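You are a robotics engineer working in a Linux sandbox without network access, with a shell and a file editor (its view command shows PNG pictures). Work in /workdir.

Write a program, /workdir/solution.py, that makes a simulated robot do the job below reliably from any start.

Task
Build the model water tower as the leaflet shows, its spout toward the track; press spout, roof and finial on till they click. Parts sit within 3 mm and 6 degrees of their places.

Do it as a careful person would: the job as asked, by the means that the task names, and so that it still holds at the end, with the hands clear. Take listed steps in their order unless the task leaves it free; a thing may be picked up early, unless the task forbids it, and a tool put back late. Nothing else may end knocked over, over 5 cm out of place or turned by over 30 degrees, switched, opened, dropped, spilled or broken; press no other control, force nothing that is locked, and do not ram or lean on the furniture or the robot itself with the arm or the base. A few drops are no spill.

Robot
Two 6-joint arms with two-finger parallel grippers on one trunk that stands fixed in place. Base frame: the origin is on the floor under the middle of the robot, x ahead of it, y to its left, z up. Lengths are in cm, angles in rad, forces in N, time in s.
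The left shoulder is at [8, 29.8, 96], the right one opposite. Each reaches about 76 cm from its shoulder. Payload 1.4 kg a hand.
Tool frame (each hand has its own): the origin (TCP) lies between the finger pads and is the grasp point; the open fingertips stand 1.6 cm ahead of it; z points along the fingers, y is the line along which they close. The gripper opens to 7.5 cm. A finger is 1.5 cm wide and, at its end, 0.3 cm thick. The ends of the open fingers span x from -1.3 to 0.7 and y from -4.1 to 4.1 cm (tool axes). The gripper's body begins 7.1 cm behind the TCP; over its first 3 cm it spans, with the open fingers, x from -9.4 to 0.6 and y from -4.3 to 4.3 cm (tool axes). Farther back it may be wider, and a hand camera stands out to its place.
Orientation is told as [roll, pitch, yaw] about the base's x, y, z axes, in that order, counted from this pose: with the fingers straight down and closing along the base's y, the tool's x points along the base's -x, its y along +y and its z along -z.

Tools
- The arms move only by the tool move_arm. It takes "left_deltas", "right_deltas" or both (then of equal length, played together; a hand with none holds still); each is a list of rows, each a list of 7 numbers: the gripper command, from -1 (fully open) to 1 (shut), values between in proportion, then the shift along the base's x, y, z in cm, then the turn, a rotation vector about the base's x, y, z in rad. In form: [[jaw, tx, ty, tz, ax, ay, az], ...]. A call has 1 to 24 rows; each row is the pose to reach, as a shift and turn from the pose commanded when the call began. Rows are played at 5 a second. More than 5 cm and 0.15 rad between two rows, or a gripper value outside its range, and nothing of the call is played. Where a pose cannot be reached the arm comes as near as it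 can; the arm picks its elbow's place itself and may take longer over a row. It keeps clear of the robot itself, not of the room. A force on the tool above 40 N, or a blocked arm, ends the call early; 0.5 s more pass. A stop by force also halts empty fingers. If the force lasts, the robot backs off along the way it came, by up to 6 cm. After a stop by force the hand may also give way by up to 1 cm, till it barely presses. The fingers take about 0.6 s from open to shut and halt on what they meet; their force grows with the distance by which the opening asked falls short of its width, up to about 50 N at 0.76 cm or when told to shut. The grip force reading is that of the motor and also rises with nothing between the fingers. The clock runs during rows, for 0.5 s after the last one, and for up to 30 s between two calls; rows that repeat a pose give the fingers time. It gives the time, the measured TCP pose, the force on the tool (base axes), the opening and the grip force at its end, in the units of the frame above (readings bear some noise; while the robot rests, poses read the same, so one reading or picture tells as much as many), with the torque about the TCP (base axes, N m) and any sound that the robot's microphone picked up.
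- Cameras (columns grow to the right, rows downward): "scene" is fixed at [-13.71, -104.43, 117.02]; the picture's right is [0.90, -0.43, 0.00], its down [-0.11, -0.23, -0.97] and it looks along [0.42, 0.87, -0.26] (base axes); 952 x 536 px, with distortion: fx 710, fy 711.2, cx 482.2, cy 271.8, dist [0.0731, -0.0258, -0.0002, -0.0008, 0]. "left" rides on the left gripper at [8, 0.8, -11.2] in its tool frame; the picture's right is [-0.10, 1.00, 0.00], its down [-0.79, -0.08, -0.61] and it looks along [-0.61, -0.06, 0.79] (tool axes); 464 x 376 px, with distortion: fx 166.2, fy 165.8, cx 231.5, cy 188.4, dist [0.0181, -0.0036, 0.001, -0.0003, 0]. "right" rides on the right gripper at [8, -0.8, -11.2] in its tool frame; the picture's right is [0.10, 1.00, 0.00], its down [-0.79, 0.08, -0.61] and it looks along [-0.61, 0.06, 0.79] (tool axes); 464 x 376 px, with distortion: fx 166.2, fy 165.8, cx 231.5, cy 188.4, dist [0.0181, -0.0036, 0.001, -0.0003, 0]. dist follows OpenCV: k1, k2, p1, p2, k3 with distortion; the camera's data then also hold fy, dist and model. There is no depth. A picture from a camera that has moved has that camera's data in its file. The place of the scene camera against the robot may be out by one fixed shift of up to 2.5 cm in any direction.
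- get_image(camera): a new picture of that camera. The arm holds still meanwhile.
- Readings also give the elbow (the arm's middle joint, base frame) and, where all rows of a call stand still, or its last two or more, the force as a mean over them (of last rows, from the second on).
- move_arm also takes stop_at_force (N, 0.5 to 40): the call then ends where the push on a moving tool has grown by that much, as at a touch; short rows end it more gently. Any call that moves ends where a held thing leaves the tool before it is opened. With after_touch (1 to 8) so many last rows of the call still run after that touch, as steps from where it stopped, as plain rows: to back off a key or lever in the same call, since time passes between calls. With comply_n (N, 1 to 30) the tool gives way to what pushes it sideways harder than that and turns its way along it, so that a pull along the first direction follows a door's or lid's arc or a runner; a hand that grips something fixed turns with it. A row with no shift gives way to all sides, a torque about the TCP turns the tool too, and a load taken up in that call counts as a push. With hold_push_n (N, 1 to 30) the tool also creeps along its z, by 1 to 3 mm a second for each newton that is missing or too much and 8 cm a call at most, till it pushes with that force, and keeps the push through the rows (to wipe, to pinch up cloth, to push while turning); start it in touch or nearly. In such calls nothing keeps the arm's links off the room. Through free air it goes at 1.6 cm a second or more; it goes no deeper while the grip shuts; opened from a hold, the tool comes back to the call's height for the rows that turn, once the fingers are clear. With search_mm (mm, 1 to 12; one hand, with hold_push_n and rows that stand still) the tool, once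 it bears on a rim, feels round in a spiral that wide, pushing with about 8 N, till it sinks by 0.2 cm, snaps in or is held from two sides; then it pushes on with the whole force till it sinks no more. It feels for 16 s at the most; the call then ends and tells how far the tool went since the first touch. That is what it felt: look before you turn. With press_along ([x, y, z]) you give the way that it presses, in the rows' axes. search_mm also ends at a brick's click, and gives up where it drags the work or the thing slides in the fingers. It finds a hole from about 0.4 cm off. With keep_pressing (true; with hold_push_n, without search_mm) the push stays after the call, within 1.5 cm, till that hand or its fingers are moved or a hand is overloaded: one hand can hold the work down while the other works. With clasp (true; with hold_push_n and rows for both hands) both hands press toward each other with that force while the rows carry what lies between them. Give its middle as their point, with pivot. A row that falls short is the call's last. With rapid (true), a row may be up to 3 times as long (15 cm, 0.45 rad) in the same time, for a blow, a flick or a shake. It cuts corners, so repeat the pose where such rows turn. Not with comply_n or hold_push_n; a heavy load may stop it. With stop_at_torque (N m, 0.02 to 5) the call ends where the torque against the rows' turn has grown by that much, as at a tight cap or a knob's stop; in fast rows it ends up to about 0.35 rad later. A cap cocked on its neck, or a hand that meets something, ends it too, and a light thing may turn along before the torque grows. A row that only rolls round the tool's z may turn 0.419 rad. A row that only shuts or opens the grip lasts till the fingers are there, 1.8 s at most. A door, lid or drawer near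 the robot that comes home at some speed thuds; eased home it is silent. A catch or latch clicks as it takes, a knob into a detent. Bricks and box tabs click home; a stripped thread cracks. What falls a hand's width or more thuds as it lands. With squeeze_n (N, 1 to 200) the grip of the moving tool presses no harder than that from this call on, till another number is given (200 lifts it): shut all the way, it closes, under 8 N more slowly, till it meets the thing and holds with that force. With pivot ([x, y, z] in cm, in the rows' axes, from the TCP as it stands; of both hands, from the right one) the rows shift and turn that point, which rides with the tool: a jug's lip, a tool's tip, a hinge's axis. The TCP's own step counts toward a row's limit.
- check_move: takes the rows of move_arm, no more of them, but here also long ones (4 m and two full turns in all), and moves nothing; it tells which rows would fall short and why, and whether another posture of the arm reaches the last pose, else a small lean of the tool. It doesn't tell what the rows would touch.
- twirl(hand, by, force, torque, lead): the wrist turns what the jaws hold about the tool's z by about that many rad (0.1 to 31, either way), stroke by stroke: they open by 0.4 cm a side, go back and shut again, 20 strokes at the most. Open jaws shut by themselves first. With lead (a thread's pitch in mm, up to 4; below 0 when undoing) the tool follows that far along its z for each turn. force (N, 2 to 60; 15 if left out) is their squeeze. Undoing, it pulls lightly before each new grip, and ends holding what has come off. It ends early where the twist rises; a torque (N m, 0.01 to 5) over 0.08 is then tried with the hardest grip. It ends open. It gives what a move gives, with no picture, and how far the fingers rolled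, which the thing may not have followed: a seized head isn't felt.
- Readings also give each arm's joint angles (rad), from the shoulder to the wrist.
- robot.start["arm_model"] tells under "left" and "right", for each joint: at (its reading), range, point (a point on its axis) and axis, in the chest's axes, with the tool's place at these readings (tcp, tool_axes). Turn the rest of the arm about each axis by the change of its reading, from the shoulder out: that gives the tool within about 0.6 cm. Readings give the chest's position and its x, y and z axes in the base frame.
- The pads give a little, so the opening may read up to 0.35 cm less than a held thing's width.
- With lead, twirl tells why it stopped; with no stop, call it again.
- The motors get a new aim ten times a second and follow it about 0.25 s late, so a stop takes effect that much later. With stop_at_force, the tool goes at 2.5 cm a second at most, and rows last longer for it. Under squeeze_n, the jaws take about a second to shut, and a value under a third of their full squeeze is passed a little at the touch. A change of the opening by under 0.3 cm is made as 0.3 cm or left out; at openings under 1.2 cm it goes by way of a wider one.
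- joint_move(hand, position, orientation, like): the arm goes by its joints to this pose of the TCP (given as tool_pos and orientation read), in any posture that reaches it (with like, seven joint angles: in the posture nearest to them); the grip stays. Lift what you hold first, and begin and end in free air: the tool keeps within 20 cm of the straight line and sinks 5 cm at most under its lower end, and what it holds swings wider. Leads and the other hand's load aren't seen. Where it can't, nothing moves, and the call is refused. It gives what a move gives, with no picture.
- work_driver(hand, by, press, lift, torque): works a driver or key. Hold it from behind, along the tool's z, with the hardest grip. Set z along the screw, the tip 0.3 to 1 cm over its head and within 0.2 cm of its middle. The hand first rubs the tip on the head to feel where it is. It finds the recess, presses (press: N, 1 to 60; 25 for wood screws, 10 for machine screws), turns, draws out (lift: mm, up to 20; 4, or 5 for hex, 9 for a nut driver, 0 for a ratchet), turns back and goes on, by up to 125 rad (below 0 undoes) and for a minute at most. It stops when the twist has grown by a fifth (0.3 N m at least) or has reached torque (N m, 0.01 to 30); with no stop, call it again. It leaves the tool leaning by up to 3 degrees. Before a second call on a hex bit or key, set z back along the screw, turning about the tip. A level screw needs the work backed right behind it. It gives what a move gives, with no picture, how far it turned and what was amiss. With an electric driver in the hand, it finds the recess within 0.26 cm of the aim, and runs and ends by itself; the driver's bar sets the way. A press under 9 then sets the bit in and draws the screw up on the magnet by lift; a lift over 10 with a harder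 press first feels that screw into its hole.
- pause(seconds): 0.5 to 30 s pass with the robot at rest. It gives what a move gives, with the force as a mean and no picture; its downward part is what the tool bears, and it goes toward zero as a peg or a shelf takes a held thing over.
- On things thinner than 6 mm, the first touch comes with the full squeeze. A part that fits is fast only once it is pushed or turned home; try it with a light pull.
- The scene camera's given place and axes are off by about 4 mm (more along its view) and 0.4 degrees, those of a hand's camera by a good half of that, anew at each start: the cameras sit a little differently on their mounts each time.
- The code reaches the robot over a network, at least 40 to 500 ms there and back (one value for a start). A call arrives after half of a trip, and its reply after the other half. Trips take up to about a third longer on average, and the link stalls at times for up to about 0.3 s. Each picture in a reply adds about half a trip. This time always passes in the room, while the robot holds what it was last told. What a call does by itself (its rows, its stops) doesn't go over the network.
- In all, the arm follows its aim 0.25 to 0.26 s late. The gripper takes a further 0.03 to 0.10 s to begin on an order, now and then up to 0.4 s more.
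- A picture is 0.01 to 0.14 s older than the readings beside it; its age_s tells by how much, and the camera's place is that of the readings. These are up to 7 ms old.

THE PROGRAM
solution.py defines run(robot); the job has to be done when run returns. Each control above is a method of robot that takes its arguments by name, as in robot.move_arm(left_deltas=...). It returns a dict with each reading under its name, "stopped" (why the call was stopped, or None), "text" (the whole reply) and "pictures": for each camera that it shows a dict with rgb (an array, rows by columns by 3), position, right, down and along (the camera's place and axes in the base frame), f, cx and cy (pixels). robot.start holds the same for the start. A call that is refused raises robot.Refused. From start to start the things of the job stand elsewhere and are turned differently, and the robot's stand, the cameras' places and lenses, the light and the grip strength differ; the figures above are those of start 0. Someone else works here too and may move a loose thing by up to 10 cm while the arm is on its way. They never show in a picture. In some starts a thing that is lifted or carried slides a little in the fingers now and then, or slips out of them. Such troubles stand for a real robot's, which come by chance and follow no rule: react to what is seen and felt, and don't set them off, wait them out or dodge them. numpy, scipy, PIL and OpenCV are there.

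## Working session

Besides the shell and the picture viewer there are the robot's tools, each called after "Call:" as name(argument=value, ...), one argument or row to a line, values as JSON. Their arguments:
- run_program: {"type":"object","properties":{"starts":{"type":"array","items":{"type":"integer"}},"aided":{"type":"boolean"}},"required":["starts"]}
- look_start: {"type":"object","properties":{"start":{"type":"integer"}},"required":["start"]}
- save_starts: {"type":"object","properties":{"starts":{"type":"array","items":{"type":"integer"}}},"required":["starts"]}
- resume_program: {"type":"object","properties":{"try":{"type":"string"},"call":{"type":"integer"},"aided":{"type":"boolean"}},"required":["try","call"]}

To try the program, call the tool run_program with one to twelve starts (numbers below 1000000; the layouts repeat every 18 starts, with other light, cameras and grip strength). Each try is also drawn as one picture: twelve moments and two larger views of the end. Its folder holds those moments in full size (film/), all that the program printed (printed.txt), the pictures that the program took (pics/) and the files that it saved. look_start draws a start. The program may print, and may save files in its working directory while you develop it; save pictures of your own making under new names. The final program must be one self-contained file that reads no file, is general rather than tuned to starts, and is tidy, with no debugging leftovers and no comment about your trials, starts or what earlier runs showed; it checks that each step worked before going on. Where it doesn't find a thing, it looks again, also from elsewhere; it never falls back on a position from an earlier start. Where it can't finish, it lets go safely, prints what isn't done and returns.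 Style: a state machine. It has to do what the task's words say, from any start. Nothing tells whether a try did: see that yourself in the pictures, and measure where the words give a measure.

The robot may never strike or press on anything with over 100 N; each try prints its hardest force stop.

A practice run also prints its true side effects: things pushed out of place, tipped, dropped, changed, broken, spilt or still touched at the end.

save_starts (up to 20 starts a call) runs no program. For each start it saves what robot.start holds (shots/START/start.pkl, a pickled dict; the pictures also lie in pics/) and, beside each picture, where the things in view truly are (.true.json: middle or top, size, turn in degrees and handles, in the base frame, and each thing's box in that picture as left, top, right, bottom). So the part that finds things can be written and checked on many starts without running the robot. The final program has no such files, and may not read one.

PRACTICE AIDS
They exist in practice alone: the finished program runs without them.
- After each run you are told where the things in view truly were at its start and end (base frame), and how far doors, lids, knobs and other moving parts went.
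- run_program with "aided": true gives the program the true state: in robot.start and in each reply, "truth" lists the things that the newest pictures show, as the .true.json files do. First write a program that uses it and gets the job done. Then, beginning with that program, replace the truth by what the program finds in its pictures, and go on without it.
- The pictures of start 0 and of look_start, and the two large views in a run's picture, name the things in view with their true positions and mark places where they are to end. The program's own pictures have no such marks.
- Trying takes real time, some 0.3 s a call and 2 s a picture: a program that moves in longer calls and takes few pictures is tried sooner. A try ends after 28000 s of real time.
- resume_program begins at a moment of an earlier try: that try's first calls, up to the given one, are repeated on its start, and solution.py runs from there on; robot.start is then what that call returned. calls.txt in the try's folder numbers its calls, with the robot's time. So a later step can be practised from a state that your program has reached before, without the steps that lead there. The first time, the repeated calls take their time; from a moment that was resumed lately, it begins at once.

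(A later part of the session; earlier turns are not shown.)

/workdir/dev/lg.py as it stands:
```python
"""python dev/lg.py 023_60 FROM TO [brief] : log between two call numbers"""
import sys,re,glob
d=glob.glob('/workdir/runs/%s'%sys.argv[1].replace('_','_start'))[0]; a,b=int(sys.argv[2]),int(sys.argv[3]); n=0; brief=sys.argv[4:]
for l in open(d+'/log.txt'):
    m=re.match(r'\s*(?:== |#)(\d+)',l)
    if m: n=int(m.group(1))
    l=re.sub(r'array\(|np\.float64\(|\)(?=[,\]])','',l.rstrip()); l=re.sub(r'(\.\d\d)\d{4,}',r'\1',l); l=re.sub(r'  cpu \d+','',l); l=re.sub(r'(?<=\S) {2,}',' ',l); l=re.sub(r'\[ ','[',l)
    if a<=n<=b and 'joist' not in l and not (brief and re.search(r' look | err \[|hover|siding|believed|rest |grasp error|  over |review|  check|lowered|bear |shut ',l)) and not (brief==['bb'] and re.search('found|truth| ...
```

```bash
cd /workdir && (dmesg 2>/dev/null | tail -5); cat src/b_shape.py; sed -n 1,182p src/a_geom.py
```

```text
from a_geom import *
from scipy.spatial import ConvexHull

# ----------------------------------------------------------------------------
# Shapes: unions of convex solids, with the edges that a camera can see
# ----------------------------------------------------------------------------
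SIDES = 16


def ring(r, z, n=SIDES):
    a = np.arange(n) * 2 * np.pi / n
    return np.column_stack([r * np.cos(a), r * np.sin(a), np.full(n, float(z))])


def corners(lo, hi):
    return np.array([[x, y, z] for x in (lo[0], hi[0]) for y in (lo[1], hi[1]) for z in (lo[2], hi[2])], float)


class Shape:
    """step is the spacing of the points on its edges, clarity how well they show beside those of other shapes."""

    def __init__(self, step, clarity=1.0):
        self.step, self.clarity = step, clarity
        self.faces, self.colours, self.hulls, self.flanks = [], [], [], []
        self.points, self.tangents, self.weights = [np.zeros((0, 3))], [np.zeros((0, 3))], [np.zeros(0)]

    def line(self, a, b, weight=1.0):
        n = max(1, round(norm(b - a) / self.step))
        margin = min(0.1, 0.12 / norm(b - a))
        s = margin + (1 - 2 * margin) * (np.arange(n) + 0.5) / n
        self.points.append(a + np.outer(s, b - a))
        self.tangents.append(np.tile(unit(b - a), (n, 1)))
        self.weights.append(np.full(n, weight))

    def circle(self, r, z, T, weight=1.0):
        p = ring(r, z, max(8, round(2 * np.pi * r / self.step)))
        self.points.append(apply(T, p))
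        self.tangents.append(unit(np.cross(Z, p)) @ T[:3, :3].T)
        self.weights.append(np.full(len(p), weight))

    def solid(self, vertices, colour, weight=1.0):
        hull = ConvexHull(vertices)
        planes = hull.equations
        self.faces.append(planes[np.unique(planes.round(3) + 0.0, axis=0, return_index=True)[1]])
        self.colours.append(colour)
        self.hulls.append(np.asarray(vertices, float)[hull.vertices])
        for i, others in enumerate(hull.neighbors if weight else []):
            for j in others[others > i]:
                if planes[i, :3] @ planes[j, :3] < 0.95:
                    self.line(*hull.points[np.intersect1d(hull.simplices[i], hull.simplices[j])], weight)
        return self

    def box(self, x, y, z, colour, weight=1.0):
        """A box; each span is a pair, or a width about zero."""
        spans = [s if np.ndim(s) else (-s / 2, s / 2) for s in (x, y, z)]
        return self.solid(corners(*zip(*spans)), colour, weight)

    def lathe(self, profile, colour, T=np.eye(4), weight=1.0, rims=True):
        """A convex body of revolution about T's z axis from (radius, height) pairs."""
        self.solid(apply(T, np.vstack([ring(r, z) for r, z in profile])), colour, 0)
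        if weight:
            self.flanks += [(T, a, b, weight) for a, b in zip(profile, profile[1:])]
            for r, z in profile:
                if rims and r > 0.15:
                    self.circle(r, z, T, weight)
        return self

    def rod(self, a, b, r, colour, weight=1.0):
        a, b = np.array(a, float), np.array(b, float)
        return self.lathe([(r, 0), (r, norm(b - a))], colour, pose(turn_onto(Z, b - a), a), weight, False)

    def patch(self, outline, colour, weight=1.0):
        """A level area of another colour: a print, or the dark mouth of a pocket."""
        outline = np.array(outline, float)
        self.solid(np.vstack([outline + 0.004 * Z, outline - 0.02 * Z]), colour, 0)
        for a, b in zip(outline, np.roll(outline, 1, axis=0)):
            self.line(a, b, weight)
        return self

    def pocket(self, x, y, z, wide, long, colour, weight=1.0):
        return self.patch([[x + i * wide / 2, y + j * long / 2, z] for i, j in ((-1, -1), (1, -1), (1, 1), (-1, 1))],
                          colour, weight)

    def bore(self, x, y, z, r, colour, weight=1.0):
        T = pose(None, [x, y, z])
        self.solid(apply(T, np.vstack([ring(r, -0.004), ring(r, 0.004)])), colour, 0)
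        self.circle(r, 0, T, weight)
        return self

    def done(self):
        self.points, self.tangents = np.vstack(self.points), np.vstack(self.tangents)
        self.weights = np.concatenate(self.weights)
        self.planes = np.vstack(self.faces)
        self.owner = np.repeat(np.arange(len(self.faces)), [len(f) for f in self.faces])
        self.first = np.searchsorted(self.owner, np.arange(len(self.faces)))
        self.colours = np.array(self.colours, float)
        self.vertices = np.vstack(self.hulls)
        self.low, self.high = self.vertices.min(0), self.vertices.max(0)
        self.centre = (self.low + self.high) / 2
        self.radius = float(np.linalg.norm(self.vertices - self.centre, axis=1).max())
        return self

    def skin(self, spacing):
        """Points spread over the surface about that far apart, the corners among them."""
        points = [self.vertices]
        for vertices in self.hulls:
            for a, b, c in vertices[ConvexHull(vertices).simplices]:
                n = math.ceil(2 * max(norm(b - a), norm(c - a), norm(c - b)) / spacing)
                i, j = np.nonzero(np.add.outer(np.arange(n + 1), np.arange(n + 1)) <= n)
                points.append(a + np.outer(i / n, b - a) + np.outer(j / n, c - a))
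        points = np.vstack(points)
        points = points[self.distance(np.eye(4), points) > -0.03]
        return points[np.unique(np.floor(points / spacing), axis=0, return_index=True)[1]]

    def speckle(self, count):
        """About that many points on the outer surface, each with its normal (as long as its area) and colour."""
        rng, hulls = np.random.default_rng(0), [ConvexHull(vertices) for vertices in self.hulls]
        shares, rows = np.sqrt([hull.area for hull in hulls]), []
        for hull, colour, share in zip(hulls, self.colours, shares / shares.sum()):
            a, b, c = hull.points[hull.simplices].transpose(1, 0, 2)
            areas, n = np.linalg.norm(np.cross(b - a, c - a), axis=1), 4 + round(count * share)
            face = np.searchsorted(np.cumsum(areas) / areas.sum(), (np.arange(8 * n) + 0.5) / (8 * n))
            u, v = np.sort(rng.random((2, 8 * n, 1)), 0)
            points, normals = u * a[face] + (v - u) * b[face] + (1 - v) * c[face], hull.equations[face, :3]
            outer = np.flatnonzero(self.distance(np.eye(4), points + 0.002 * normals) > 0)
            marks, far = np.hstack([points, 0.3 * normals])[outer], np.full(len(outer), np.inf)
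            for _ in range(math.ceil(len(outer) / 8)):
                i = far.argmax()
                far = np.minimum(far, np.linalg.norm(marks - marks[i], axis=1))
                rows.append(np.r_[points[outer[i]], normals[outer[i]] * hull.area / n, colour])
        return np.hsplit(np.array(rows), 3)

    def outline(self, eye):
        """Edge points, their tangents and weights, with the flanks of round solids as seen from eye."""
        points, tangents, weights = [self.points], [self.tangents], [self.weights]
        for T, (r0, z0), (r1, z1), weight in self.flanks:
            e = (eye - T[:3, 3]) @ T[:3, :3]
            c = (r0 + (r1 - r0) * (e[2] - z0) / (z1 - z0)) / max(math.hypot(e[0], e[1]), 1e-6)
            if abs(c) < 0.97:
                n = max(1, round(math.hypot(z1 - z0, r1 - r0) / self.step))
                for side in (-1, 1):
                    phi = math.atan2(e[1], e[0]) + side * math.acos(c)
                    a, b = (apply(T, [r * math.cos(phi), r * math.sin(phi), z]) for r, z in ((r0, z0), (r1, z1)))
                    points.append(a + np.outer((np.arange(n) + 0.5) / n, b - a))
                    tangents.append(np.tile(unit(b - a), (n, 1)))
                    weights.append(np.full(n, weight))
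        return np.vstack(points), np.vstack(tangents), np.concatenate(weights)

    def cast(self, T, eye, rays, grow=0.0):
        """Where unit rays from eye first meet the shape at the pose T: distance, colour and normal."""
        depth, colour, normal = np.full(len(rays), np.inf), np.zeros((len(rays), 3)), np.zeros((len(rays), 3))
        to = apply(T, self.centre) - eye
        ahead, reach = rays @ to, self.radius + 2 * grow
        near = np.flatnonzero((to @ to - ahead ** 2 < reach ** 2) & (ahead > -reach))
        if len(near):
            normals = self.planes[:, :3] @ T[:3, :3].T
            height = normals @ (eye - T[:3, 3]) + self.planes[:, 3] - grow
            slope = (normals @ rays[near].T).astype(np.float32)
            slope[np.abs(slope) < 1e-7] = 1e-7
            t = -height[:, None].astype(np.float32) / slope
            enter = np.where(slope < 0, t, -np.inf)
            t_in = np.maximum.reduceat(enter, self.first)
            t_out = np.minimum.reduceat(np.where(slope > 0, t, np.inf), self.first)
            t_in[(t_in > t_out) | (t_in < 0)] = np.inf
            which = t_in.argmin(0)
            depth[near], colour[near] = t_in.min(0), self.colours[which]
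            normal[near] = normals[np.where(self.owner[:, None] == which, enter, -np.inf).argmax(0)]
        return depth, colour, normal

    def distance(self, T, points):
        """A lower bound of each point's distance from the shape at the pose T; below zero inside."""
        local = (points - T[:3, 3]) @ T[:3, :3]
        d = np.linalg.norm(np.maximum(np.maximum(self.low - local, local - self.high), 0), axis=1)
        near = np.flatnonzero(d < 2 + 0.3 * self.radius)
        if len(near):
            height = self.planes[:, :3] @ local[near].T + self.planes[:, 3:]
            inner = np.maximum.reduceat(height, self.first).min(0)
            d[near] = np.where(d[near] > 0, np.maximum(d[near], inner), inner)
        return d
import math

import cv2
import numpy as np

# ----------------------------------------------------------------------------
# Rigid motions (4 x 4 matrices, cm and rad)
# ----------------------------------------------------------------------------
X, Y, Z = np.eye(3)
HAND_DOWN = np.diag([-1.0, 1.0, -1.0])


def unit(v):
    v = np.asarray(v, float)
    return v / np.maximum(np.linalg.norm(v, axis=-1, keepdims=True), 1e-12)


def norm(v):
    return float(np.linalg.norm(v))


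def wrap(a):
    return (a + np.pi) % (2 * np.pi) - np.pi


def rot(v):
    return cv2.Rodrigues(np.asarray(v, float))[0]


def rotvec(R):
    w = 0.5 * np.array([R[2, 1] - R[1, 2], R[0, 2] - R[2, 0], R[1, 0] - R[0, 1]])
    s, c = norm(w), 0.5 * (R[0, 0] + R[1, 1] + R[2, 2] - 1)
    if s > 1e-4:
        return w * (math.atan2(s, c) / s)
    return w if c > 0 else cv2.Rodrigues(np.array(R))[0].ravel()


def pose(R=None, p=(0, 0, 0)):
    T = np.eye(4)
    if R is not None:
        T[:3, :3] = R
    T[:3, 3] = p
    return T


def inv(T):
    return pose(T[:3, :3].T, -T[:3, :3].T @ T[:3, 3])


def apply(T, pts):
    return np.asarray(pts, float) @ T[:3, :3].T + T[:3, 3]


def shifted(T, d):
    return pose(T[:3, :3], T[:3, 3] + d)


def nudged(T, d):
    """T shifted by d[:3] and turned about its own origin by d[3:], both in the parent's axes."""
    return pose(rot(d[3:6]) @ T[:3, :3], T[:3, 3] + d[:3])


def gap(A, B):
    """The nudge that takes A to B."""
    return np.r_[B[:3, 3] - A[:3, 3], rotvec(B[:3, :3] @ A[:3, :3].T)]


def carry(r):
    """The matrix that turns a nudge about some point into the same nudge about that point plus r."""
    A = np.eye(6)
    A[:3, 3:] = [[0, r[2], -r[1]], [-r[2], 0, r[0]], [r[1], -r[0], 0]]
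    return A


def turned(R):
    """The matrix that carries a nudge from the axes R into their parent's."""
    return np.kron(np.eye(2), R)


def spread(shift, turn):
    """The covariance of a nudge with these standard deviations (one number, or one for each axis)."""
    return np.diag(np.r_[np.broadcast_to(shift, 3), np.broadcast_to(turn, 3)] ** 2.0)


def between(A, B, s):
    return nudged(A, s * gap(A, B))


def angle(a, b):
    return math.acos(float(np.clip(unit(a) @ unit(b), -1, 1)))


def turn_onto(a, b):
    """The shortest rotation that takes direction a to direction b."""
    axis = np.cross(unit(a), unit(b))
    if norm(axis) < 1e-9:
        axis = np.cross(a, X if abs(unit(a)[0]) < 0.9 else Y)
    return rot(unit(axis) * angle(a, b))


def tool_axes(closing, fingers):
    y, z = unit(closing), unit(fingers)
    return np.column_stack([np.cross(y, z), y, z])


def from_rpy(rpy):
    return rot(Z * rpy[2]) @ rot(Y * rpy[1]) @ rot(X * rpy[0]) @ HAND_DOWN


# ----------------------------------------------------------------------------
# Arm kinematics: base turn, three parallel pitch joints, wrist yaw, wrist roll
# ----------------------------------------------------------------------------
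REAL_JOINTS = [0, 1, 3, 4, 5, 6]


class Kinematics:
    def __init__(self, model, chest):
        self.at = np.array(model["at"])[REAL_JOINTS]
        self.limits = np.array(model["range"])[REAL_JOINTS]
        self.points = apply(chest, np.array(model["point"])[REAL_JOINTS])
        self.axes = unit(np.array(model["axis"])[REAL_JOINTS] @ chest[:3, :3].T)
        u, _, vt = np.linalg.svd(np.array(model["tool_axes"]).T)
        self.tool = chest @ pose(u @ vt, model["tcp"])
        p, a = self.points, self.axes
        wrist = p[5] + a[5] * ((p[4] - p[5]) @ a[5])
        self.wrist_in_tool = apply(inv(self.tool), wrist)
        out = unit(np.cross(a[1], Z))
        self.azimuth = math.atan2(out[1], out[0])
        flat = [np.array([(v - p[0]) @ out, v[2]]) for v in (p[1], p[2], p[3], wrist)]
        self.shoulder = flat[0]
        self.lengths = [norm(flat[i + 1] - flat[i]) for i in range(3)]
        self.slopes = [math.atan2(*(flat[i + 1] - flat[i])[::-1]) for i in range(3)]
        self.turn_sense = np.sign(a[0, 2])
        hand = unit(wrist - p[3])
        self.yaw_sense = np.sign(a[4] @ np.cross(hand, a[1]))
        along = a[5] * np.sign(a[5] @ self.tool[:3, 2])
        self.roll_sense = np.sign(a[5] @ along)
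        self.yaw_at = math.asin(along @ a[1])
        across = self.tool[:3, :3].T @ np.cross(hand, a[1])
        self.roll_at = math.atan2(across[1], across[0])

    def chain(self, q):
        """The joints' points and axes, and the tool's pose, at the joint angles q."""
        T = np.eye(4)
        points, axes = np.zeros((6, 3)), np.zeros((6, 3))
        for i in range(6):
            points[i], axes[i] = apply(T, self.points[i]), T[:3, :3] @ self.axes[i]
            R = rot(self.axes[i] * (q[i] - self.at[i]))
            T = T @ pose(R, self.points[i] - R @ self.points[i])
        return points, axes, T @ self.tool

    def forward(self, q):
        return self.chain(q)[2]

    def inverse(self, T):
        """The joint angles for the tool pose (or poses) T with the elbow up; NaN beyond reach."""
        R = T[..., :3, :3]
        w, along = R @ self.wrist_in_tool + T[..., :3, 3], R[..., 2]
        dx, dy = w[..., 0] - self.points[0, 0], w[..., 1] - self.points[0, 1]
        azimuth = np.arctan2(dy, dx)
        ca, sa = np.cos(azimuth), np.sin(azimuth)
        slope = np.arctan2(along[..., 2], along[..., 0] * ca + along[..., 1] * sa)
        slope = slope - 2 * np.pi * (slope > np.pi / 2)
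        cs, ss = np.cos(slope), np.sin(slope)
        a, b, c = self.lengths
        r, h = np.hypot(dx, dy) - c * cs - self.shoulder[0], w[..., 2] - c * ss - self.shoulder[1]
        d = np.hypot(r, h)
        d = np.where((abs(a - b) + 5 < d) & (d < a + b), d, np.nan)
        upper = np.arctan2(h, r) + np.arccos((a * a + d * d - b * b) / (2 * a * d))
        fore = upper - np.arccos((d * d - a * a - b * b) / (2 * a * b))
        pitch = [self.slopes[0] - upper, self.slopes[1] - fore, self.slopes[2] - slope]
        across = np.einsum("...i,...ij->...j", np.stack([-ss * ca, -ss * sa, cs], -1), R)
        yaw = np.arcsin(np.clip(along[..., 1] * ca - along[..., 0] * sa, -1, 1))
        roll = np.arctan2(across[..., 1], across[..., 0])
        return wrap(self.at + np.stack([self.turn_sense * (azimuth - self.azimuth), pitch[0], pitch[1] - pitch[0],
                                        pitch[2] - pitch[1], self.yaw_sense * (yaw - self.yaw_at),
                                        -self.roll_sense * (roll - self.roll_at)], -1))

    def slack(self, q):
        """How far (rad) the joints keep from their limits and from a stretched elbow or a folded wrist."""
        low, high = self.limits[:, 0] + [0, 0, 0.58, 0, 0.12, 0], self.limits[:, 1] - [0, 0, 0.1, 0, 0.12, 0]
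        return np.nan_to_num(np.minimum(q - low, high - q).min(-1), nan=-1.0)
```

Call:
run_program(
  starts=[215,233,216,217,219,206,208,210,211,212],
  aided=true,
)

```text
start 215: the simulator could not run this start; take another

start 233: the program ran to its end; ended at 1645 s after 703 calls; force stops 0; side effects: none; picture: runs/043_start233/film.png
truly, at the start (base frame, cm): water tower footing middle [33.5, 6.7, 73.0], turned 153.0 degrees; frost casing middle [31.7, -26.9, 76.1], turned -12.0 degrees; trestle bent middle [27.7, -13.9, 76.6], turned -90.0 degrees; trestle bent middle [37.7, -13.8, 76.6], turned -90.0 degrees; tank platform middle [26.0, 31.9, 74.1], turned 45.0 degrees; water tank middle [44.4, 37.7, 74.9], turned 75.0 degrees; tower ladder middle [37.8, -23.8, 79.2], turned -90.0 degrees; water spout middle [27.7, 23.2, 73.2], turned -98.0 degrees; tank roof middle [35.8, 31.7, 74.3], turned 78.0 degrees; roof finial middle [35.5, 22.0, 73.2], turned 11.0 degrees; tank parts rack middle [32.9, 30.5, 72.8], turned -84.0 degrees; trestle parts rack middle [32.7, -18.4, 72.8], turned -90.0 degrees; water tower leaflet middle [65.6, -3.6, 85.3], turned -90.0 degrees
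truly, at the end (base frame, cm): water tower footing middle [33.5, 6.7, 73.0], turned 153.0 degrees; frost casing middle [32.7, 5.1, 76.7], turned -117.0 degrees; trestle bent middle [31.7, 3.2, 77.0], turned -28.0 degrees; trestle bent middle [33.7, 7.0, 77.0], turned -27.0 degrees; tank platform middle [33.0, 5.8, 81.0], turned 152.0 degrees; water tank middle [32.7, 5.2, 83.5], turned 92.0 degrees; tower ladder middle [31.0, 1.8, 79.6], turned -27.0 degrees; water spout middle [35.2, 9.9, 82.6], turned 151.0 degrees; tank roof middle [32.7, 5.2, 87.2], turned 37.0 degrees; roof finial middle [32.7, 5.2, 89.4], turned 88.0 degrees; tank parts rack middle [32.9, 30.5, 72.8], turned -84.0 degrees; trestle parts rack middle [32.7, -18.4, 72.8], turned -90.0 degrees
#703 the water tower is built

start 216: the program ran to its end; ended at 1117 s after 655 calls; force stops 0; side effects: none; picture: runs/043_start216/film.png
truly, at the start (base frame, cm): water tower footing middle [56.7, 13.3, 73.0], turned -81.0 degrees; frost casing middle [36.3, -27.0, 73.0], turned -117.0 degrees; trestle bent middle [42.5, -8.5, 76.6], turned -90.0 degrees; trestle bent middle [52.5, -8.5, 76.6], turned -90.0 degrees; tank platform middle [42.0, 38.1, 74.2], turned -98.0 degrees; water tank middle [51.0, 43.3, 75.1], turned -146.0 degrees; tower ladder middle [52.5, -18.5, 79.2], turned -90.0 degrees; water spout middle [53.1, 29.2, 73.2], turned -66.0 degrees; tank roof middle [37.9, 26.2, 74.3], turned 69.0 degrees; roof finial middle [51.3, 37.0, 73.2], turned 170.0 degrees; tank parts rack middle [47.5, 36.6, 72.8], turned -84.0 degrees; trestle parts rack middle [47.5, -13.0, 72.8], turned -90.0 degrees
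truly, at the end (base frame, cm): water tower footing middle [56.7, 13.3, 73.0], turned -81.0 degrees; frost casing middle [58.5, 13.6, 76.7], turned -171.0 degrees; trestle bent middle [60.5, 13.9, 77.0], turned -82.0 degrees; trestle bent middle [56.4, 13.3, 77.0], turned -82.0 degrees; tank platform middle [57.7, 13.5, 81.0], turned -81.0 degrees; water tank middle [58.4, 13.7, 83.5], turned -180.0 degrees; tower ladder middle [62.1, 14.1, 79.6], turned -81.0 degrees; water spout middle [53.0, 12.8, 82.6], turned -80.0 degrees; tank roof middle [58.4, 13.7, 87.2], turned 3.0 degrees; roof finial middle [58.4, 13.7, 89.4], turned 120.0 degrees; tank parts rack middle [47.6, 36.6, 72.8], turned -84.0 degrees; trestle parts rack middle [47.5, -13.0, 72.8], turned -90.0 degrees
#655 the water tower is built

start 217: the program ran to its end; ended at 1192 s after 600 calls; force stops 0; side effects: none; picture: runs/043_start217/film.png
truly, at the start (base frame, cm): water tower footing middle [48.0, 6.1, 73.0], turned 76.0 degrees; frost casing middle [41.8, -21.4, 76.1], turned -133.0 degrees; trestle bent middle [42.1, -13.9, 76.6], turned -88.0 degrees; trestle bent middle [52.1, -13.6, 76.6], turned -88.0 degrees; tank platform middle [40.9, 41.6, 73.6], turned -91.0 degrees; water tank middle [61.7, 34.2, 75.1], turned 103.0 degrees; tower ladder middle [52.3, -23.6, 79.2], turned -88.0 degrees; water spout middle [60.3, 41.3, 72.8], turned 142.0 degrees; tank roof middle [52.2, 23.0, 74.3], turned 123.0 degrees; roof finial middle [44.1, 18.6, 72.6], turned -138.0 degrees; trestle parts rack middle [47.2, -18.3, 72.8], turned -88.0 degrees; tank parts rack middle [52.5, 31.0, 72.8], turned -90.0 degrees
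truly, at the end (base frame, cm): water tower footing middle [48.0, 6.1, 73.0], turned 76.0 degrees; frost casing middle [46.2, 6.6, 76.7], turned -14.0 degrees; trestle bent middle [44.2, 7.1, 77.0], turned -104.0 degrees; trestle bent middle [48.3, 6.0, 77.0], turned -104.0 degrees; tank platform middle [46.9, 6.4, 81.0], turned 76.0 degrees; water tank middle [46.2, 6.6, 83.5], turned 74.0 degrees; tower ladder middle [42.7, 7.4, 79.6], turned -104.0 degrees; water spout middle [51.4, 5.1, 82.6], turned 69.0 degrees; tank roof middle [46.2, 6.6, 87.2], turned 106.0 degrees; roof finial middle [46.2, 6.6, 89.4], turned -15.0 degrees; trestle parts rack middle [47.2, -18.3, 72.8], turned -89.0 degrees; tank parts rack middle [52.5, 31.0, 72.8], turned -90.0 degrees
#600 the water tower is built

start 219: the program ran to its end; ended at 1170 s after 705 calls; force stops 0; side effects: none; picture: runs/043_start219/film.png
truly, at the start (base frame, cm): water tower footing middle [43.9, -6.9, 73.0], turned 93.0 degrees; frost casing middle [26.1, -32.5, 76.1], turned 137.0 degrees; trestle bent middle [31.2, -23.4, 76.6], turned -89.0 degrees; trestle bent middle [41.2, -23.2, 76.6], turned -89.0 degrees; tank platform middle [28.0, 31.9, 74.1], turned 3.0 degrees; water tank middle [43.5, 27.0, 75.1], turned -102.0 degrees; tower ladder middle [41.3, -33.2, 79.2], turned -89.0 degrees; water spout middle [28.5, 24.1, 73.2], turned -141.0 degrees; tank roof middle [45.8, 12.2, 74.3], turned -69.0 degrees; roof finial middle [38.2, 27.4, 73.2], turned 40.0 degrees; tank parts rack middle [36.4, 23.4, 72.8], turned -102.0 degrees; trestle parts rack middle [36.2, -27.8, 72.8], turned -89.0 degrees; water tower leaflet middle [66.3, -4.6, 85.3], turned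 -89.0 degrees
truly, at the end (base frame, cm): water tower footing middle [43.9, -6.9, 73.0], turned 93.0 degrees; frost casing middle [42.2, -7.0, 76.7], turned -86.0 degrees; trestle bent middle [40.0, -7.1, 77.0], turned -87.0 degrees; trestle bent middle [44.2, -6.8, 77.0], turned -87.0 degrees; tank platform middle [42.8, -6.8, 81.0], turned 93.0 degrees; water tank middle [42.0, -6.9, 83.5], turned -40.0 degrees; tower ladder middle [38.5, -7.2, 79.6], turned -87.0 degrees; water spout middle [47.5, -6.6, 82.6], turned 93.0 degrees; tank roof middle [42.0, -6.9, 87.2], turned -78.0 degrees; roof finial middle [42.0, -6.9, 89.4], turned -155.0 degrees; trestle parts rack middle [36.2, -27.8, 72.8], turned -89.0 degrees; tank parts rack middle [36.4, 23.4, 72.8], turned -102.0 degrees
#705 the water tower is built

start 206: the program ran to its end; ended at 1650 s after 799 calls; force stops 1, the hardest at 73 N; side effects: none; picture: runs/043_start206/film.png
truly, at the start (base frame, cm): water tower footing middle [45.0, 1.9, 73.0], turned -68.0 degrees; frost casing middle [54.4, -29.7, 73.0], turned 139.0 degrees; trestle bent middle [32.5, -18.5, 76.6], turned -90.0 degrees; trestle bent middle [42.5, -18.5, 76.6], turned -90.0 degrees; tank platform middle [37.3, 27.1, 74.1], turned -116.0 degrees; water tank middle [46.5, 36.9, 74.9], turned 19.0 degrees; tower ladder middle [42.5, -28.5, 79.2], turned -90.0 degrees; water spout middle [25.4, 34.8, 72.6], turned -96.0 degrees; tank roof middle [29.2, 15.1, 74.1], turned -68.0 degrees; roof finial middle [47.9, 16.8, 73.2], turned 105.0 degrees; trestle parts rack middle [37.5, -23.0, 72.8], turned -90.0 degrees; tank parts rack middle [41.0, 25.4, 72.8], turned -88.0 degrees; water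 tower leaflet middle [71.3, 6.7, 85.3], turned -86.0 degrees
truly, at the end (base frame, cm): water tower footing middle [45.1, 1.9, 73.0], turned -68.0 degrees; frost casing middle [46.8, 2.6, 76.7], turned -158.0 degrees; trestle bent middle [48.7, 3.3, 77.0], turned -69.0 degrees; trestle bent middle [44.8, 1.8, 77.0], turned -68.0 degrees; tank platform middle [46.0, 2.3, 81.0], turned -69.0 degrees; water tank middle [46.7, 2.6, 83.5], turned 178.0 degrees; tower ladder middle [50.2, 3.9, 79.6], turned -69.0 degrees; water spout middle [41.6, 0.6, 82.6], turned -69.0 degrees; tank roof middle [46.7, 2.6, 87.2], turned -14.0 degrees; roof finial middle [46.7, 2.6, 89.4], turned 159.0 degrees; tank parts rack middle [40.9, 25.6, 72.8], turned -87.0 degrees; trestle parts rack middle [37.5, -23.0, 72.8], turned -90.0 degrees
#610 examine: there is no clear way for the left arm
#613 examine: there is no clear way for the left arm
#622 examine: there is no clear way for the right arm
#629 examine: there is no clear way for the right arm
#674 take: the plan for the left hand is out of date
#799 the water tower is built

start 208: the simulator could not run this start; take another

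start 210: the program ran to its end; ended at 1951 s after 1217 calls; force stops 0; side effects: none; picture: runs/043_start210/film.png
truly, at the start (base frame, cm): water tower footing middle [54.5, -4.8, 73.0], turned -82.0 degrees; frost casing middle [41.3, -32.1, 76.1], turned -21.0 degrees; trestle bent middle [36.6, -23.0, 76.6], turned -93.0 degrees; trestle bent middle [46.6, -23.5, 76.6], turned -93.0 degrees; tank platform middle [31.0, 31.5, 73.7], turned 33.0 degrees; water tank middle [52.8, 25.0, 75.1], turned 58.0 degrees; tower ladder middle [46.1, -33.5, 79.2], turned -93.0 degrees; water spout middle [45.4, 24.1, 73.2], turned 75.0 degrees; tank roof middle [51.7, 12.9, 74.3], turned -107.0 degrees; roof finial middle [41.6, 17.5, 73.2], turned 109.0 degrees; trestle parts rack middle [41.4, -27.7, 72.8], turned -93.0 degrees; tank parts rack middle [42.5, 21.0, 72.8], turned -90.0 degrees
truly, at the end (base frame, cm): water tower footing middle [54.6, -4.8, 73.0], turned -82.0 degrees; frost casing middle [56.4, -4.6, 76.7], turned -172.0 degrees; trestle bent middle [58.5, -4.3, 77.0], turned -82.0 degrees; trestle bent middle [54.3, -4.9, 77.0], turned -82.0 degrees; tank platform middle [55.6, -4.8, 81.0], turned -82.0 degrees; water tank middle [56.3, -4.7, 83.5], turned 49.0 degrees; tower ladder middle [59.8, -4.6, 80.4], turned -85.0 degrees; water spout middle [51.0, -5.4, 82.6], turned -83.0 degrees; tank roof middle [56.3, -4.7, 87.2], turned -69.0 degrees; roof finial middle [56.3, -4.7, 89.4], turned 174.0 degrees; trestle parts rack middle [41.4, -27.7, 72.8], turned -93.0 degrees; tank parts rack middle [42.5, 21.0, 72.8], turned -90.0 degrees
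#160 fit: the frost casing does not go in
#277 fit: the frost casing does not go in
#972 check: the ladder does not sit in its place
#976 inspect: the ladder is not where it was
#998 inspect: the ladder is not where it was
#1018 choose: the ladder is not where it was
#1038 choose: the ladder is not where it was
#1058 choose: the ladder is not where it was
#1078 choose: the ladder is not where it was
#1098 choose: the ladder is not where it was
#1118 choose: the ladder is not where it was
#1138 choose: the ladder is not where it was
#1158 choose: the ladder is not where it was
#1183 inspect: the ladder has moved
#1191 inspect: the ladder is not where it was
#1214 inspect: the ladder is not where it was
#1217 not done: ladder

start 211: the program ran to its end; ended at 1569 s after 816 calls; force stops 0; side effects: none; picture: runs/043_start211/film.png
truly, at the start (base frame, cm): water tower footing middle [39.2, 7.2, 73.0], turned -95.0 degrees; frost casing middle [34.8, -19.7, 76.1], turned -54.0 degrees; trestle bent middle [37.5, -13.5, 76.6], turned -90.0 degrees; trestle bent middle [47.5, -13.5, 76.6], turned -90.0 degrees; tank platform middle [34.1, 26.1, 73.4], turned -24.0 degrees; water tank middle [55.2, 38.8, 74.8], turned -124.0 degrees; tower ladder middle [47.5, -23.5, 79.2], turned -90.0 degrees; water spout middle [46.4, 39.1, 73.2], turned 162.0 degrees; tank roof middle [55.1, 25.7, 74.2], turned -166.0 degrees; roof finial middle [33.6, 40.5, 73.1], turned 91.0 degrees; tank parts rack middle [42.8, 30.4, 72.8], turned -85.0 degrees; trestle parts rack middle [42.5, -18.0, 72.8], turned -90.0 degrees; water tower leaflet middle [75.0, 0.6, 85.3], turned -86.0 degrees
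truly, at the end (base frame, cm): water tower footing middle [39.2, 7.2, 73.0], turned -95.0 degrees; frost casing middle [41.0, 7.0, 76.7], turned 84.0 degrees; trestle bent middle [43.1, 6.9, 77.0], turned -95.0 degrees; trestle bent middle [38.9, 7.2, 77.0], turned -95.0 degrees; tank platform middle [40.2, 7.1, 81.0], turned -95.0 degrees; water tank middle [40.9, 7.0, 83.5], turned -84.0 degrees; tower ladder middle [44.7, 6.7, 79.6], turned -96.0 degrees; water spout middle [35.6, 7.4, 82.6], turned -90.0 degrees; tank roof middle [40.9, 7.0, 87.2], turned -129.0 degrees; roof finial middle [40.9, 7.0, 89.4], turned -154.0 degrees; tank parts rack middle [42.8, 30.3, 72.8], turned -85.0 degrees; trestle parts rack middle [42.5, -18.0, 72.8], turned -90.0 degrees
#227 take: the plan for the left hand is out of date
#278 take: the plan for the left hand is out of date
#434 check: there is no clear way for the right arm
#776 fit: the ladder does not go in
#816 the water tower is built

start 212: the program did not end by itself; ended at 492 s after 330 calls; force stops 0; side effects: tower spout is still touched; picture: runs/043_start212/film.png
truly, at the start (base frame, cm): water tower footing middle [51.1, 3.1, 73.0], turned -33.0 degrees; frost casing middle [45.8, -9.9, 73.3], turned 90.0 degrees; trestle bent middle [35.9, -18.0, 76.6], turned -91.0 degrees; trestle bent middle [45.9, -18.1, 76.6], turned -91.0 degrees; tank platform middle [30.9, 23.2, 73.4], turned -13.0 degrees; water tank middle [55.0, 35.6, 74.9], turned -29.0 degrees; tower ladder middle [45.8, -28.1, 79.2], turned -91.0 degrees; water spout middle [47.4, 37.0, 72.7], turned 90.0 degrees; tank roof middle [46.4, 20.2, 74.3], turned -37.0 degrees; roof finial middle [31.7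, 6.3, 72.6], turned 120.0 degrees; tank parts rack middle [42.5, 26.0, 72.8], turned -90.0 degrees; trestle parts rack middle [40.9, -22.6, 72.8], turned -91.0 degrees; water tower leaflet middle [76.5, 7.6, 85.3], turned -94.0 degrees
truly, at the end (base frame, cm): water tower footing middle [51.1, 3.1, 73.0], turned -33.0 degrees; frost casing middle [52.1, 4.6, 76.7], turned -123.0 degrees; trestle bent middle [53.3, 6.4, 77.0], turned -33.0 degrees; trestle bent middle [51.0, 2.9, 77.0], turned -33.0 degrees; tank platform middle [51.7, 4.1, 81.0], turned -33.0 degrees; water tank middle [55.0, 35.6, 74.9], turned -29.0 degrees; tower ladder middle [45.8, -28.1, 79.2], turned -91.0 degrees; water spout middle [49.0, 0.4, 83.7], turned -35.0 degrees; tank roof middle [46.4, 20.2, 74.3], turned -38.0 degrees; roof finial middle [31.7, 6.3, 72.6], turned 120.0 degrees; water tower leaflet middle [76.5, 7.6, 85.3], turned -94.0 degrees; trestle parts rack middle [40.9, -22.6, 72.8], turned -91.0 degrees; tank parts rack middle [42.5, 26.0, 72.8], turned -90.0 degrees
```

```bash
cd /workdir; for s in 215 233 216 217 219 206 208 210 211 212; do echo "$s: $(grep '^==' runs/043_start$s/log.txt | awk '{print $2":"$NF}' | awk 'NR%7==1' | tr '\n' ' ') | $(grep '^==' runs/043_start$s/log.txt | tail -1) $(stat -c %y runs/043_start$s/log.txt | cut -c12-19)"; done; dmesg 2>/dev/null | tail -3; tail -n 4 runs/043_start212/printed.txt
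```

```text
215: 0:116/115 64:297/337 86:261/337 131:287/337 168:272/337 214:279/344 243:306/360 275:434/464  | == 328 RELEASE spout  cpu 200 mem 439/487 06:36:44
233: 0:116/115 64:288/336 86:252/336 142:329/336 179:360/360 225:360/360 259:335/374 310:418/469 343:482/482 416:709/709 436:729/729 481:729/729 524:729/729 551:729/729 615:729/729 648:729/729 699:729/729  | == 701 FINISH ladder  cpu 415 mem 729/729 07:13:33
216: 0:116/115 111:256/347 139:256/347 200:316/347 242:333/396 288:311/396 319:314/396 378:407/410 418:464/522 481:464/522 524:464/522 576:465/522 615:465/522  | == 653 FINISH ladder  cpu 269 mem 465/522 06:59:37
217: 0:118/118 62:337/337 85:259/337 134:353/353 166:384/383 213:384/384 241:385/385 302:449/449 339:337/450 391:431/450 435:407/455 500:393/455 538:393/455 596:394/455  | == 596 FINISH ladder  cpu 255 mem 394/455 07:02:43
219: 0:116/116 61:288/335 88:252/335 130:286/335 160:326/335 214:326/335 247:357/357 377:488/493 433:493/493 483:401/493 518:401/493 572:401/493 624:401/493 661:401/493 700:401/493  | == 700 FINISH ladder  cpu 267 mem 401/493 07:00:46
206: 0:116/116 50:276/332 91:265/332 136:298/332 161:304/332 216:348/348 254:385/384 290:355/397 365:480/479 410:483/482 461:483/482 508:483/482 552:483/482 585:483/482 613:484/484 644:484/484 667:484/484 706:484/484  | == 796 FINISH ladder  cpu 326 mem 484/484 07:13:54
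208: 0:115/115 75:298/337 100:262/346 154:360/360 189:360/360 243:360/360 270:392/435 302:485/485 341:418/510  | == 359 FIT spout  cpu 172 mem 429/510 06:36:47
210: 0:116/115 160:374/373 279:379/379 315:379/379 362:379/379 406:341/379 443:344/379 481:364/412 532:392/412 566:365/412 635:365/412 703:429/429 742:435/435 799:435/435 833:435/479 880:435/479 929:436/479 976:452/479 1018:458/501 1061:494/501 1118:538/564 1158:555/620 1191:555/620  | == 1214 FINISH ladder  cpu 418 mem 563/628 07:22:37
211: 0:115/115 63:289/335 86:257/348 142:257/348 175:269/348 220:279/348 251:290/348 283:409/426 313:506/506 371:568/593 437:517/593 447:517/593 489:556/593 527:551/616 570:551/616 621:538/616 658:562/616 812:574/618  | == 814 FINISH ladder  cpu 305 mem 574/618 07:11:48
212: 0:116/115 66:261/337 88:267/337 139:261/370 179:261/370 231:299/370 260:352/381 307:406/482  | == 307 FIT spout  cpu 156 mem 406/482 06:31:25
```

```bash
cd /workdir && grep -n "TEXT" runs/043_start206/log.txt | cut -c1-250; python dev/lg.py 043_206 560 680 | cut -c1-200 | head -150
```

```text
471:   #400 TEXT heard: snap
582:   #496 TEXT heard: snap
676:   #574 TEXT heard: snap
730:   #619 TEXT right joints allow a turn about the tool's z of: [0.175, -0.349]
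731:   #619 TEXT the left forearm leant on something, up to 48 N
732:   #619 TEXT hardest press of base, trunk or arm so far: 40 N
733:   #619 TEXT stopped in row 2 (left hand): the force on the tool passed its limit at 73 N (the readings are from after the stop) (forearm on the other arm); the commanded pose is now the measured one
734:   #620 TEXT right hand out of reach, approached as far as the arm can: row 2 (row 2: the arm would meet the other arm; short by 0.6 cm and 0.035 rad)
735:   #620 TEXT right joints allow a turn about the tool's z of: [0.349, -0.175]
736:   #620 TEXT the left forearm leant on something, up to 43 N
737:   #620 TEXT hardest press of base, trunk or arm so far: 40 N
738:   #620 TEXT stopped in row 2 (left hand): the arm was blocked (forearm on the other arm); the commanded pose is now the measured one
   #560 look l foo[0.77/140] tan[0.78/173] roof[0.79/31] finial[0.83/18]
         finial err [0.07 -0.03 -0.06] y230 t0
   #562 look l foo[0.78/142] tan[0.79/173] roof[0.80/35] finial[0.86/21]
         finial err [0.08 -0.02 -0.06] y230 t0
   #564 look l foo[0.81/139] tan[0.80/176] roof[0.72/37] finial[0.90/21]
         finial err [0.08 -0.01 -0.06] y230 t0
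   #566 look l foo[0.81/140] tan[0.81/176] roof[0.71/39] finial[0.92/21]
         finial err [0.08 -0.01 -0.07] y230 t0
   #568 look l foo[0.82/139] tan[0.81/175] roof[0.76/37] finial[0.81/21]
         finial err [0.08 -0.01 -0.07] y230 t0
  grasp error [-0.105 -0.078 -0.067 0.003 0.004 -0.001]
  shut 1.18 1.3 [-0.6 0.9 -0.6]
== 570 PRESS finial mem 483/482
     bear left 4.0 [-3. 3.6 2.3] [-0.01 -0.04 -0.13 -0.002 0.006 0. ]
     bear left 8.0 [1.1 0. 8.3] [0. -0.1 -0.25 -0. 0.005 -0.002]
     bear left 12.0 [-3.5 2.9 11.9] [-0.04 -0.14 -0.4 -0. 0.005 -0.002]
   #574 TEXT heard: snap
     bear left 16.0 [-2. 2. 15.1] [-0.03 -0.02 -0.6 0.002 0.008 0.002]
== 575 RELEASE finial mem 483/482
   #577 look r foo[0.82/141] tan[0.89/84] atform[0.45/31] roof[0.81/17]
   #578 look l foo[0.81/145] tan[0.81/173] atform[0.62/28] roof[0.63/37]
         roof err [0.14 0.06 -0.18] y55 t1
  lean -0.01
== 581 CHECK finial mem 483/482
   #582 look l foo[0.78/140] tan[0.80/170] atform[0.78/19] roof[0.82/36] finial[0.88/17]
         finial err [0.1 0.06 0.1 ] y227 t0
  check [-0.008 -0.039 -0.007 -0.017 0.013 -0. ] lean 0.06
   #585 look l foo[0.88/12] atform[0.95/8] roof[0.82/68] finial[0.57/34]
         finial err [0.12 0.07 0.01] y227 t0
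  check [0.004 -0.035 -0.111 -0.024 0.004 -0. ] lean 0.09
== 585 CHOOSE finial mem 483/482
      truth [46.7 2.6 89.4] (159.0, 0) est [45.743 2.212 89.386] 22 1
== 585 INSPECT ladder mem 483/482
   #587 look r tre[0.72/178] foo[0.75/165]
   #590 look r tre[0.76/153] foo[0.65/143]
      review ladder 0.70/131 0.64/131
== 590 PLAN ladder mem 483/482
      truth [42.5 -28.5 79.2] (-90.0, 0) est [42.04 -28.777 79.235] -88 0
   plan [('left', [42. , -26.7, 85.2], [0.03, -0.99, -0.1 ], 0.3, 2.0, ('left', [48.3, 5.5, 85.5], [0.38, -0.92, -0.1 ], 0.3, 0.89] 9.59
== 590 TAKE ladder mem 483/483
   #594 look l ladder[0.85/70]
         ladder err [0.63 0.17 0.05] y-22 t0
   #596 look l tre[0.88/39] ladder[0.69/94]
         ladder err [0.63 0.18 0.04] y-22 t0
   #598 look l tre[0.89/26] ladder[0.63/92]
         ladder err [0.63 0.19 0.03] y-22 t0
   #600 look l tre[0.93/9] ladder[0.76/82]
         ladder err [0.63 0.2 0.03] y-22 t0
   #602 look l tre[0.87/35] ladder[0.58/103]
         ladder err [0.64 0.21 0.02] y-22 t0
   #604 look l tre[0.95/12] ladder[0.71/93]
         ladder err [0.64 0.22 0.02] y-22 t0
  grasp error [-0.079 0.049 -0.028 -0.004 -0.001 -0.002]
  shut 0.22 0.3 [-0.5 1.5 -0.1]
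   #608 look l ladder[0.66/84]
         ladder err [0.67 0.37 0.19] y-21 t0
== 608 EXAMINE ladder mem 483/483
examine: there is no clear way for the left arm
== 610 RECOVER ladder mem 484/484
== 610 CHOOSE ladder mem 484/484
== 610 EXAMINE ladder mem 484/484
   FELL SHORT left [1.255 1.187 0.755 -0.011 2.762 0.365] [0.399 -1.165 3.395 -0.132 -0.042 -0.012] th: 7.38
right_grasp_force: 0.2
right_joint angles: [-0.042, 0.038, 0.0, 1.695, 1.337, 1.627, -0.04]
right_elbow: [8.99, -30.1, 122.39]
left joints allow a turn about the tool's z of: [0.349, -1.571]
chest position: [-0.01, -0.0, 96.01]
chest axes: [[1.0, 0.0, 0.0], [0.0, 1.0, 0.0], [0.0, 0.0, 1.0]]
examine: there is no clear way for the left arm
== 613 RECOVER ladder mem 484/484
   #619 TEXT right joints allow a turn about the tool's z of: [0.175, -0.349]
   #619 TEXT the left forearm leant on something, up to 48 N
   #619 TEXT hardest press of base, trunk or arm so far: 40 N
   #619 TEXT stopped in row 2 (left hand): the force on the tool passed its limit at 73 N (the readings are from after the stop) (forearm on the other arm); the commanded pose is now the measured one
   #620 TEXT right hand out of reach, approached as far as the arm can: row 2 (row 2: the arm would meet the other arm; short by 0.6 cm and 0.035 rad)
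   #620 TEXT right joints allow a turn about the tool's z of: [0.349, -0.175]
   #620 TEXT the left forearm leant on something, up to 43 N
   #620 TEXT hardest press of base, trunk or arm so far: 40 N
   #620 TEXT stopped in row 2 (left hand): the arm was blocked (forearm on the other arm); the commanded pose is now the measured one
== 620 CHOOSE ladder mem 484/484
== 620 EXAMINE ladder mem 484/484
   FELL SHORT right [-0.044 0.042 1.698 1.35 1.648 -0.051] [-1.772 2.247 0.067 0.113 0.071 -0.012] 41]
right joints allow a turn about the tool's z of: [0.873, 0.0]
the left forearm leant on something, up to 14 N
chest position: [-0.01, -0.0, 96.01]
chest axes: [[1.0, 0.0, 0.0], [0.0, 1.0, 0.0], [0.0, 0.0, 1.0]]
hardest press of base, trunk or arm so far: 40 N
stops so far: 2, the hardest at 73 N
examine: there is no clear way for the right arm
== 622 RECOVER ladder mem 484/484
== 627 CHOOSE ladder mem 484/484
== 627 EXAMINE ladder mem 484/484
   FELL SHORT right [-0.043 0.042 1.698 1.347 1.65 -0.055] [-1.832 2.267 0.077 0.115 0.073 -0.017] 41]
right joints allow a turn about the tool's z of: [0.873, 0.0]
the left forearm leant on something, up to 14 N
chest position: [-0.01, -0.0, 96.01]
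chest axes: [[1.0, 0.0, 0.0], [0.0, 1.0, 0.0], [0.0, 0.0, 1.0]]
hardest press of base, trunk or arm so far: 40 N
stops so far: 2, the hardest at 73 N
examine: there is no clear way for the right arm
== 629 RECOVER ladder mem 484/484
   FELL SHORT right [-0.039 0.041 1.702 1.353 1.627 -0.041] [-1.612 1.727 0.157 0.091 0.066 -0.007] 41]
right joints allow a turn about the tool's z of: [0.698, 0.0]
the left forearm leant on something, up to 10 N
chest position: [-0.01, -0.0, 96.01]
chest axes: [[1.0, 0.0, 0.0], [0.0, 1.0, 0.0], [0.0, 0.0, 1.0]]
hardest press of base, trunk or arm so far: 40 N
stops so far: 2, the hardest at 73 N
   FELL SHORT right [-0.039 0.041 1.702 1.353 1.627 -0.041] [-1.612 1.727 0.157 0.091 0.066 -0.007] 41]
right joints allow a turn about the tool's z of: [0.698, 0.0]
the left forearm leant on something, up to 10 N
chest position: [-0.01, -0.0, 96.01]
chest axes: [[1.0, 0.0, 0.0], [0.0, 1.0, 0.0], [0.0, 0.0, 1.0]]
hardest press of base, trunk or arm so far: 40 N
stops so far: 2, the hardest at 73 N
   FELL SHORT right [-0.024 0.035 1.724 1.479 1.436 -0.012] [1.798 -2.043 -0.263 -0.103 -0.071 0.012] 1.436, -0.012]
right_elbow: [8.9, -30.1, 122.41]
right joints allow a turn about the tool's z of: [2.094, -2.094]
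chest position: [-0.01, -0.0, 96.01]
chest axes: [[1.0, 0.0, 0.0], [0.0, 1.0, 0.0], [0.0, 0.0, 1.0]]
hardest press of base, trunk or arm so far: 40 N
stops so far: 2, the hardest at 73 N
== 644 CHOOSE ladder mem 484/484
== 644 EXAMINE ladder mem 484/484
   #646 look l tan[0.77/160] foo[0.85/114]
   #649 look r tan[0.82/109]
   #651 look r tan[0.82/108]
      believed 266 ladder [25.861 22.062 91.301] [-0.993 0.003 -0.116] 0.88/83 0.88/166 0.87/162
      found 1992 ladder [27.4 23.911 100.546] [-0.652 0.011 0.758] 0.14/40! 0.07/143! 0.07/141!
      found 270 ladder [25.828 22.019 91.042] [-0.994 0.004 -0.11 ] 0.97/75 0.89/159 0.87/163
== 651 PLAN ladder mem 484/484
   plan [('left', [28.9, 27. , 93.9], [-0.03, 0.05, -1. ], 0.22, None, ('left', [48.7, 24.4, 75.2], [-0.13, -0. , -0.99], 0.22, 1.92, ('left', [48.5, 24.5, 75.5], [-0.12, -0. , -0.99], 0.3, 2.0, ('lef
== 651 SET_DOWN ladder mem 484/484
   #653 look l tan[0.91/72] foo[0.94/117] ladder[0.91/78 s10]
         ladder err [-0.23 -0.05 0.66] y156 t90
   #655 look l tan[0.92/70 s11] foo[0.94/105] ladder[1.05/74]
         ladder err [-0.19 -0.03 0.62] y218 t91
  lowered [0.084 0.186 0.614] [0.6 1.2 23.4] [-0.121 -0.005 0.237 -0.006 0.005 -0. ]
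== 660 CHOOSE ladder mem 484/484
      truth [43.6 25. 73.5] (179.0, 91) est [42.377 24.466 73.938] -161 91
== 660 INSPECT ladder mem 484/484
   #663 look l tan[0.84/108] foo[0.85/55]
   #667 look l tan[0.81/145]
      believed (201, 'ladder', [42.301, 24.479, 73.593], [1. , -0.002, -0.012], '0.77/195 0.63/207')
      found 201 ladder [42.301 24.479 73.593] [1. -0.002 -0.012] 0.77/195 0.63/207
      found 196 ladder [42.244 24.574 73.532] [1. 0.001 -0.015] 0.71/206 0.71/197
      rest ladder [0. -0. -0.06 0.003 0.001 0. ] 0.58
== 667 PLAN ladder mem 484/484
      truth [43.6 25. 73.5] (179.0, 91) est [42.275 24.482 73.548] -170 91
   plan [('left', [48.3, 24.5, 75.5], [-0.12, -0. , -0.99], 0.3, 2.0, ('left', [48.3, 5.5, 85.5], [0.38, -0.92, -0.1 ], 0.3, 0.89] 8.28
```

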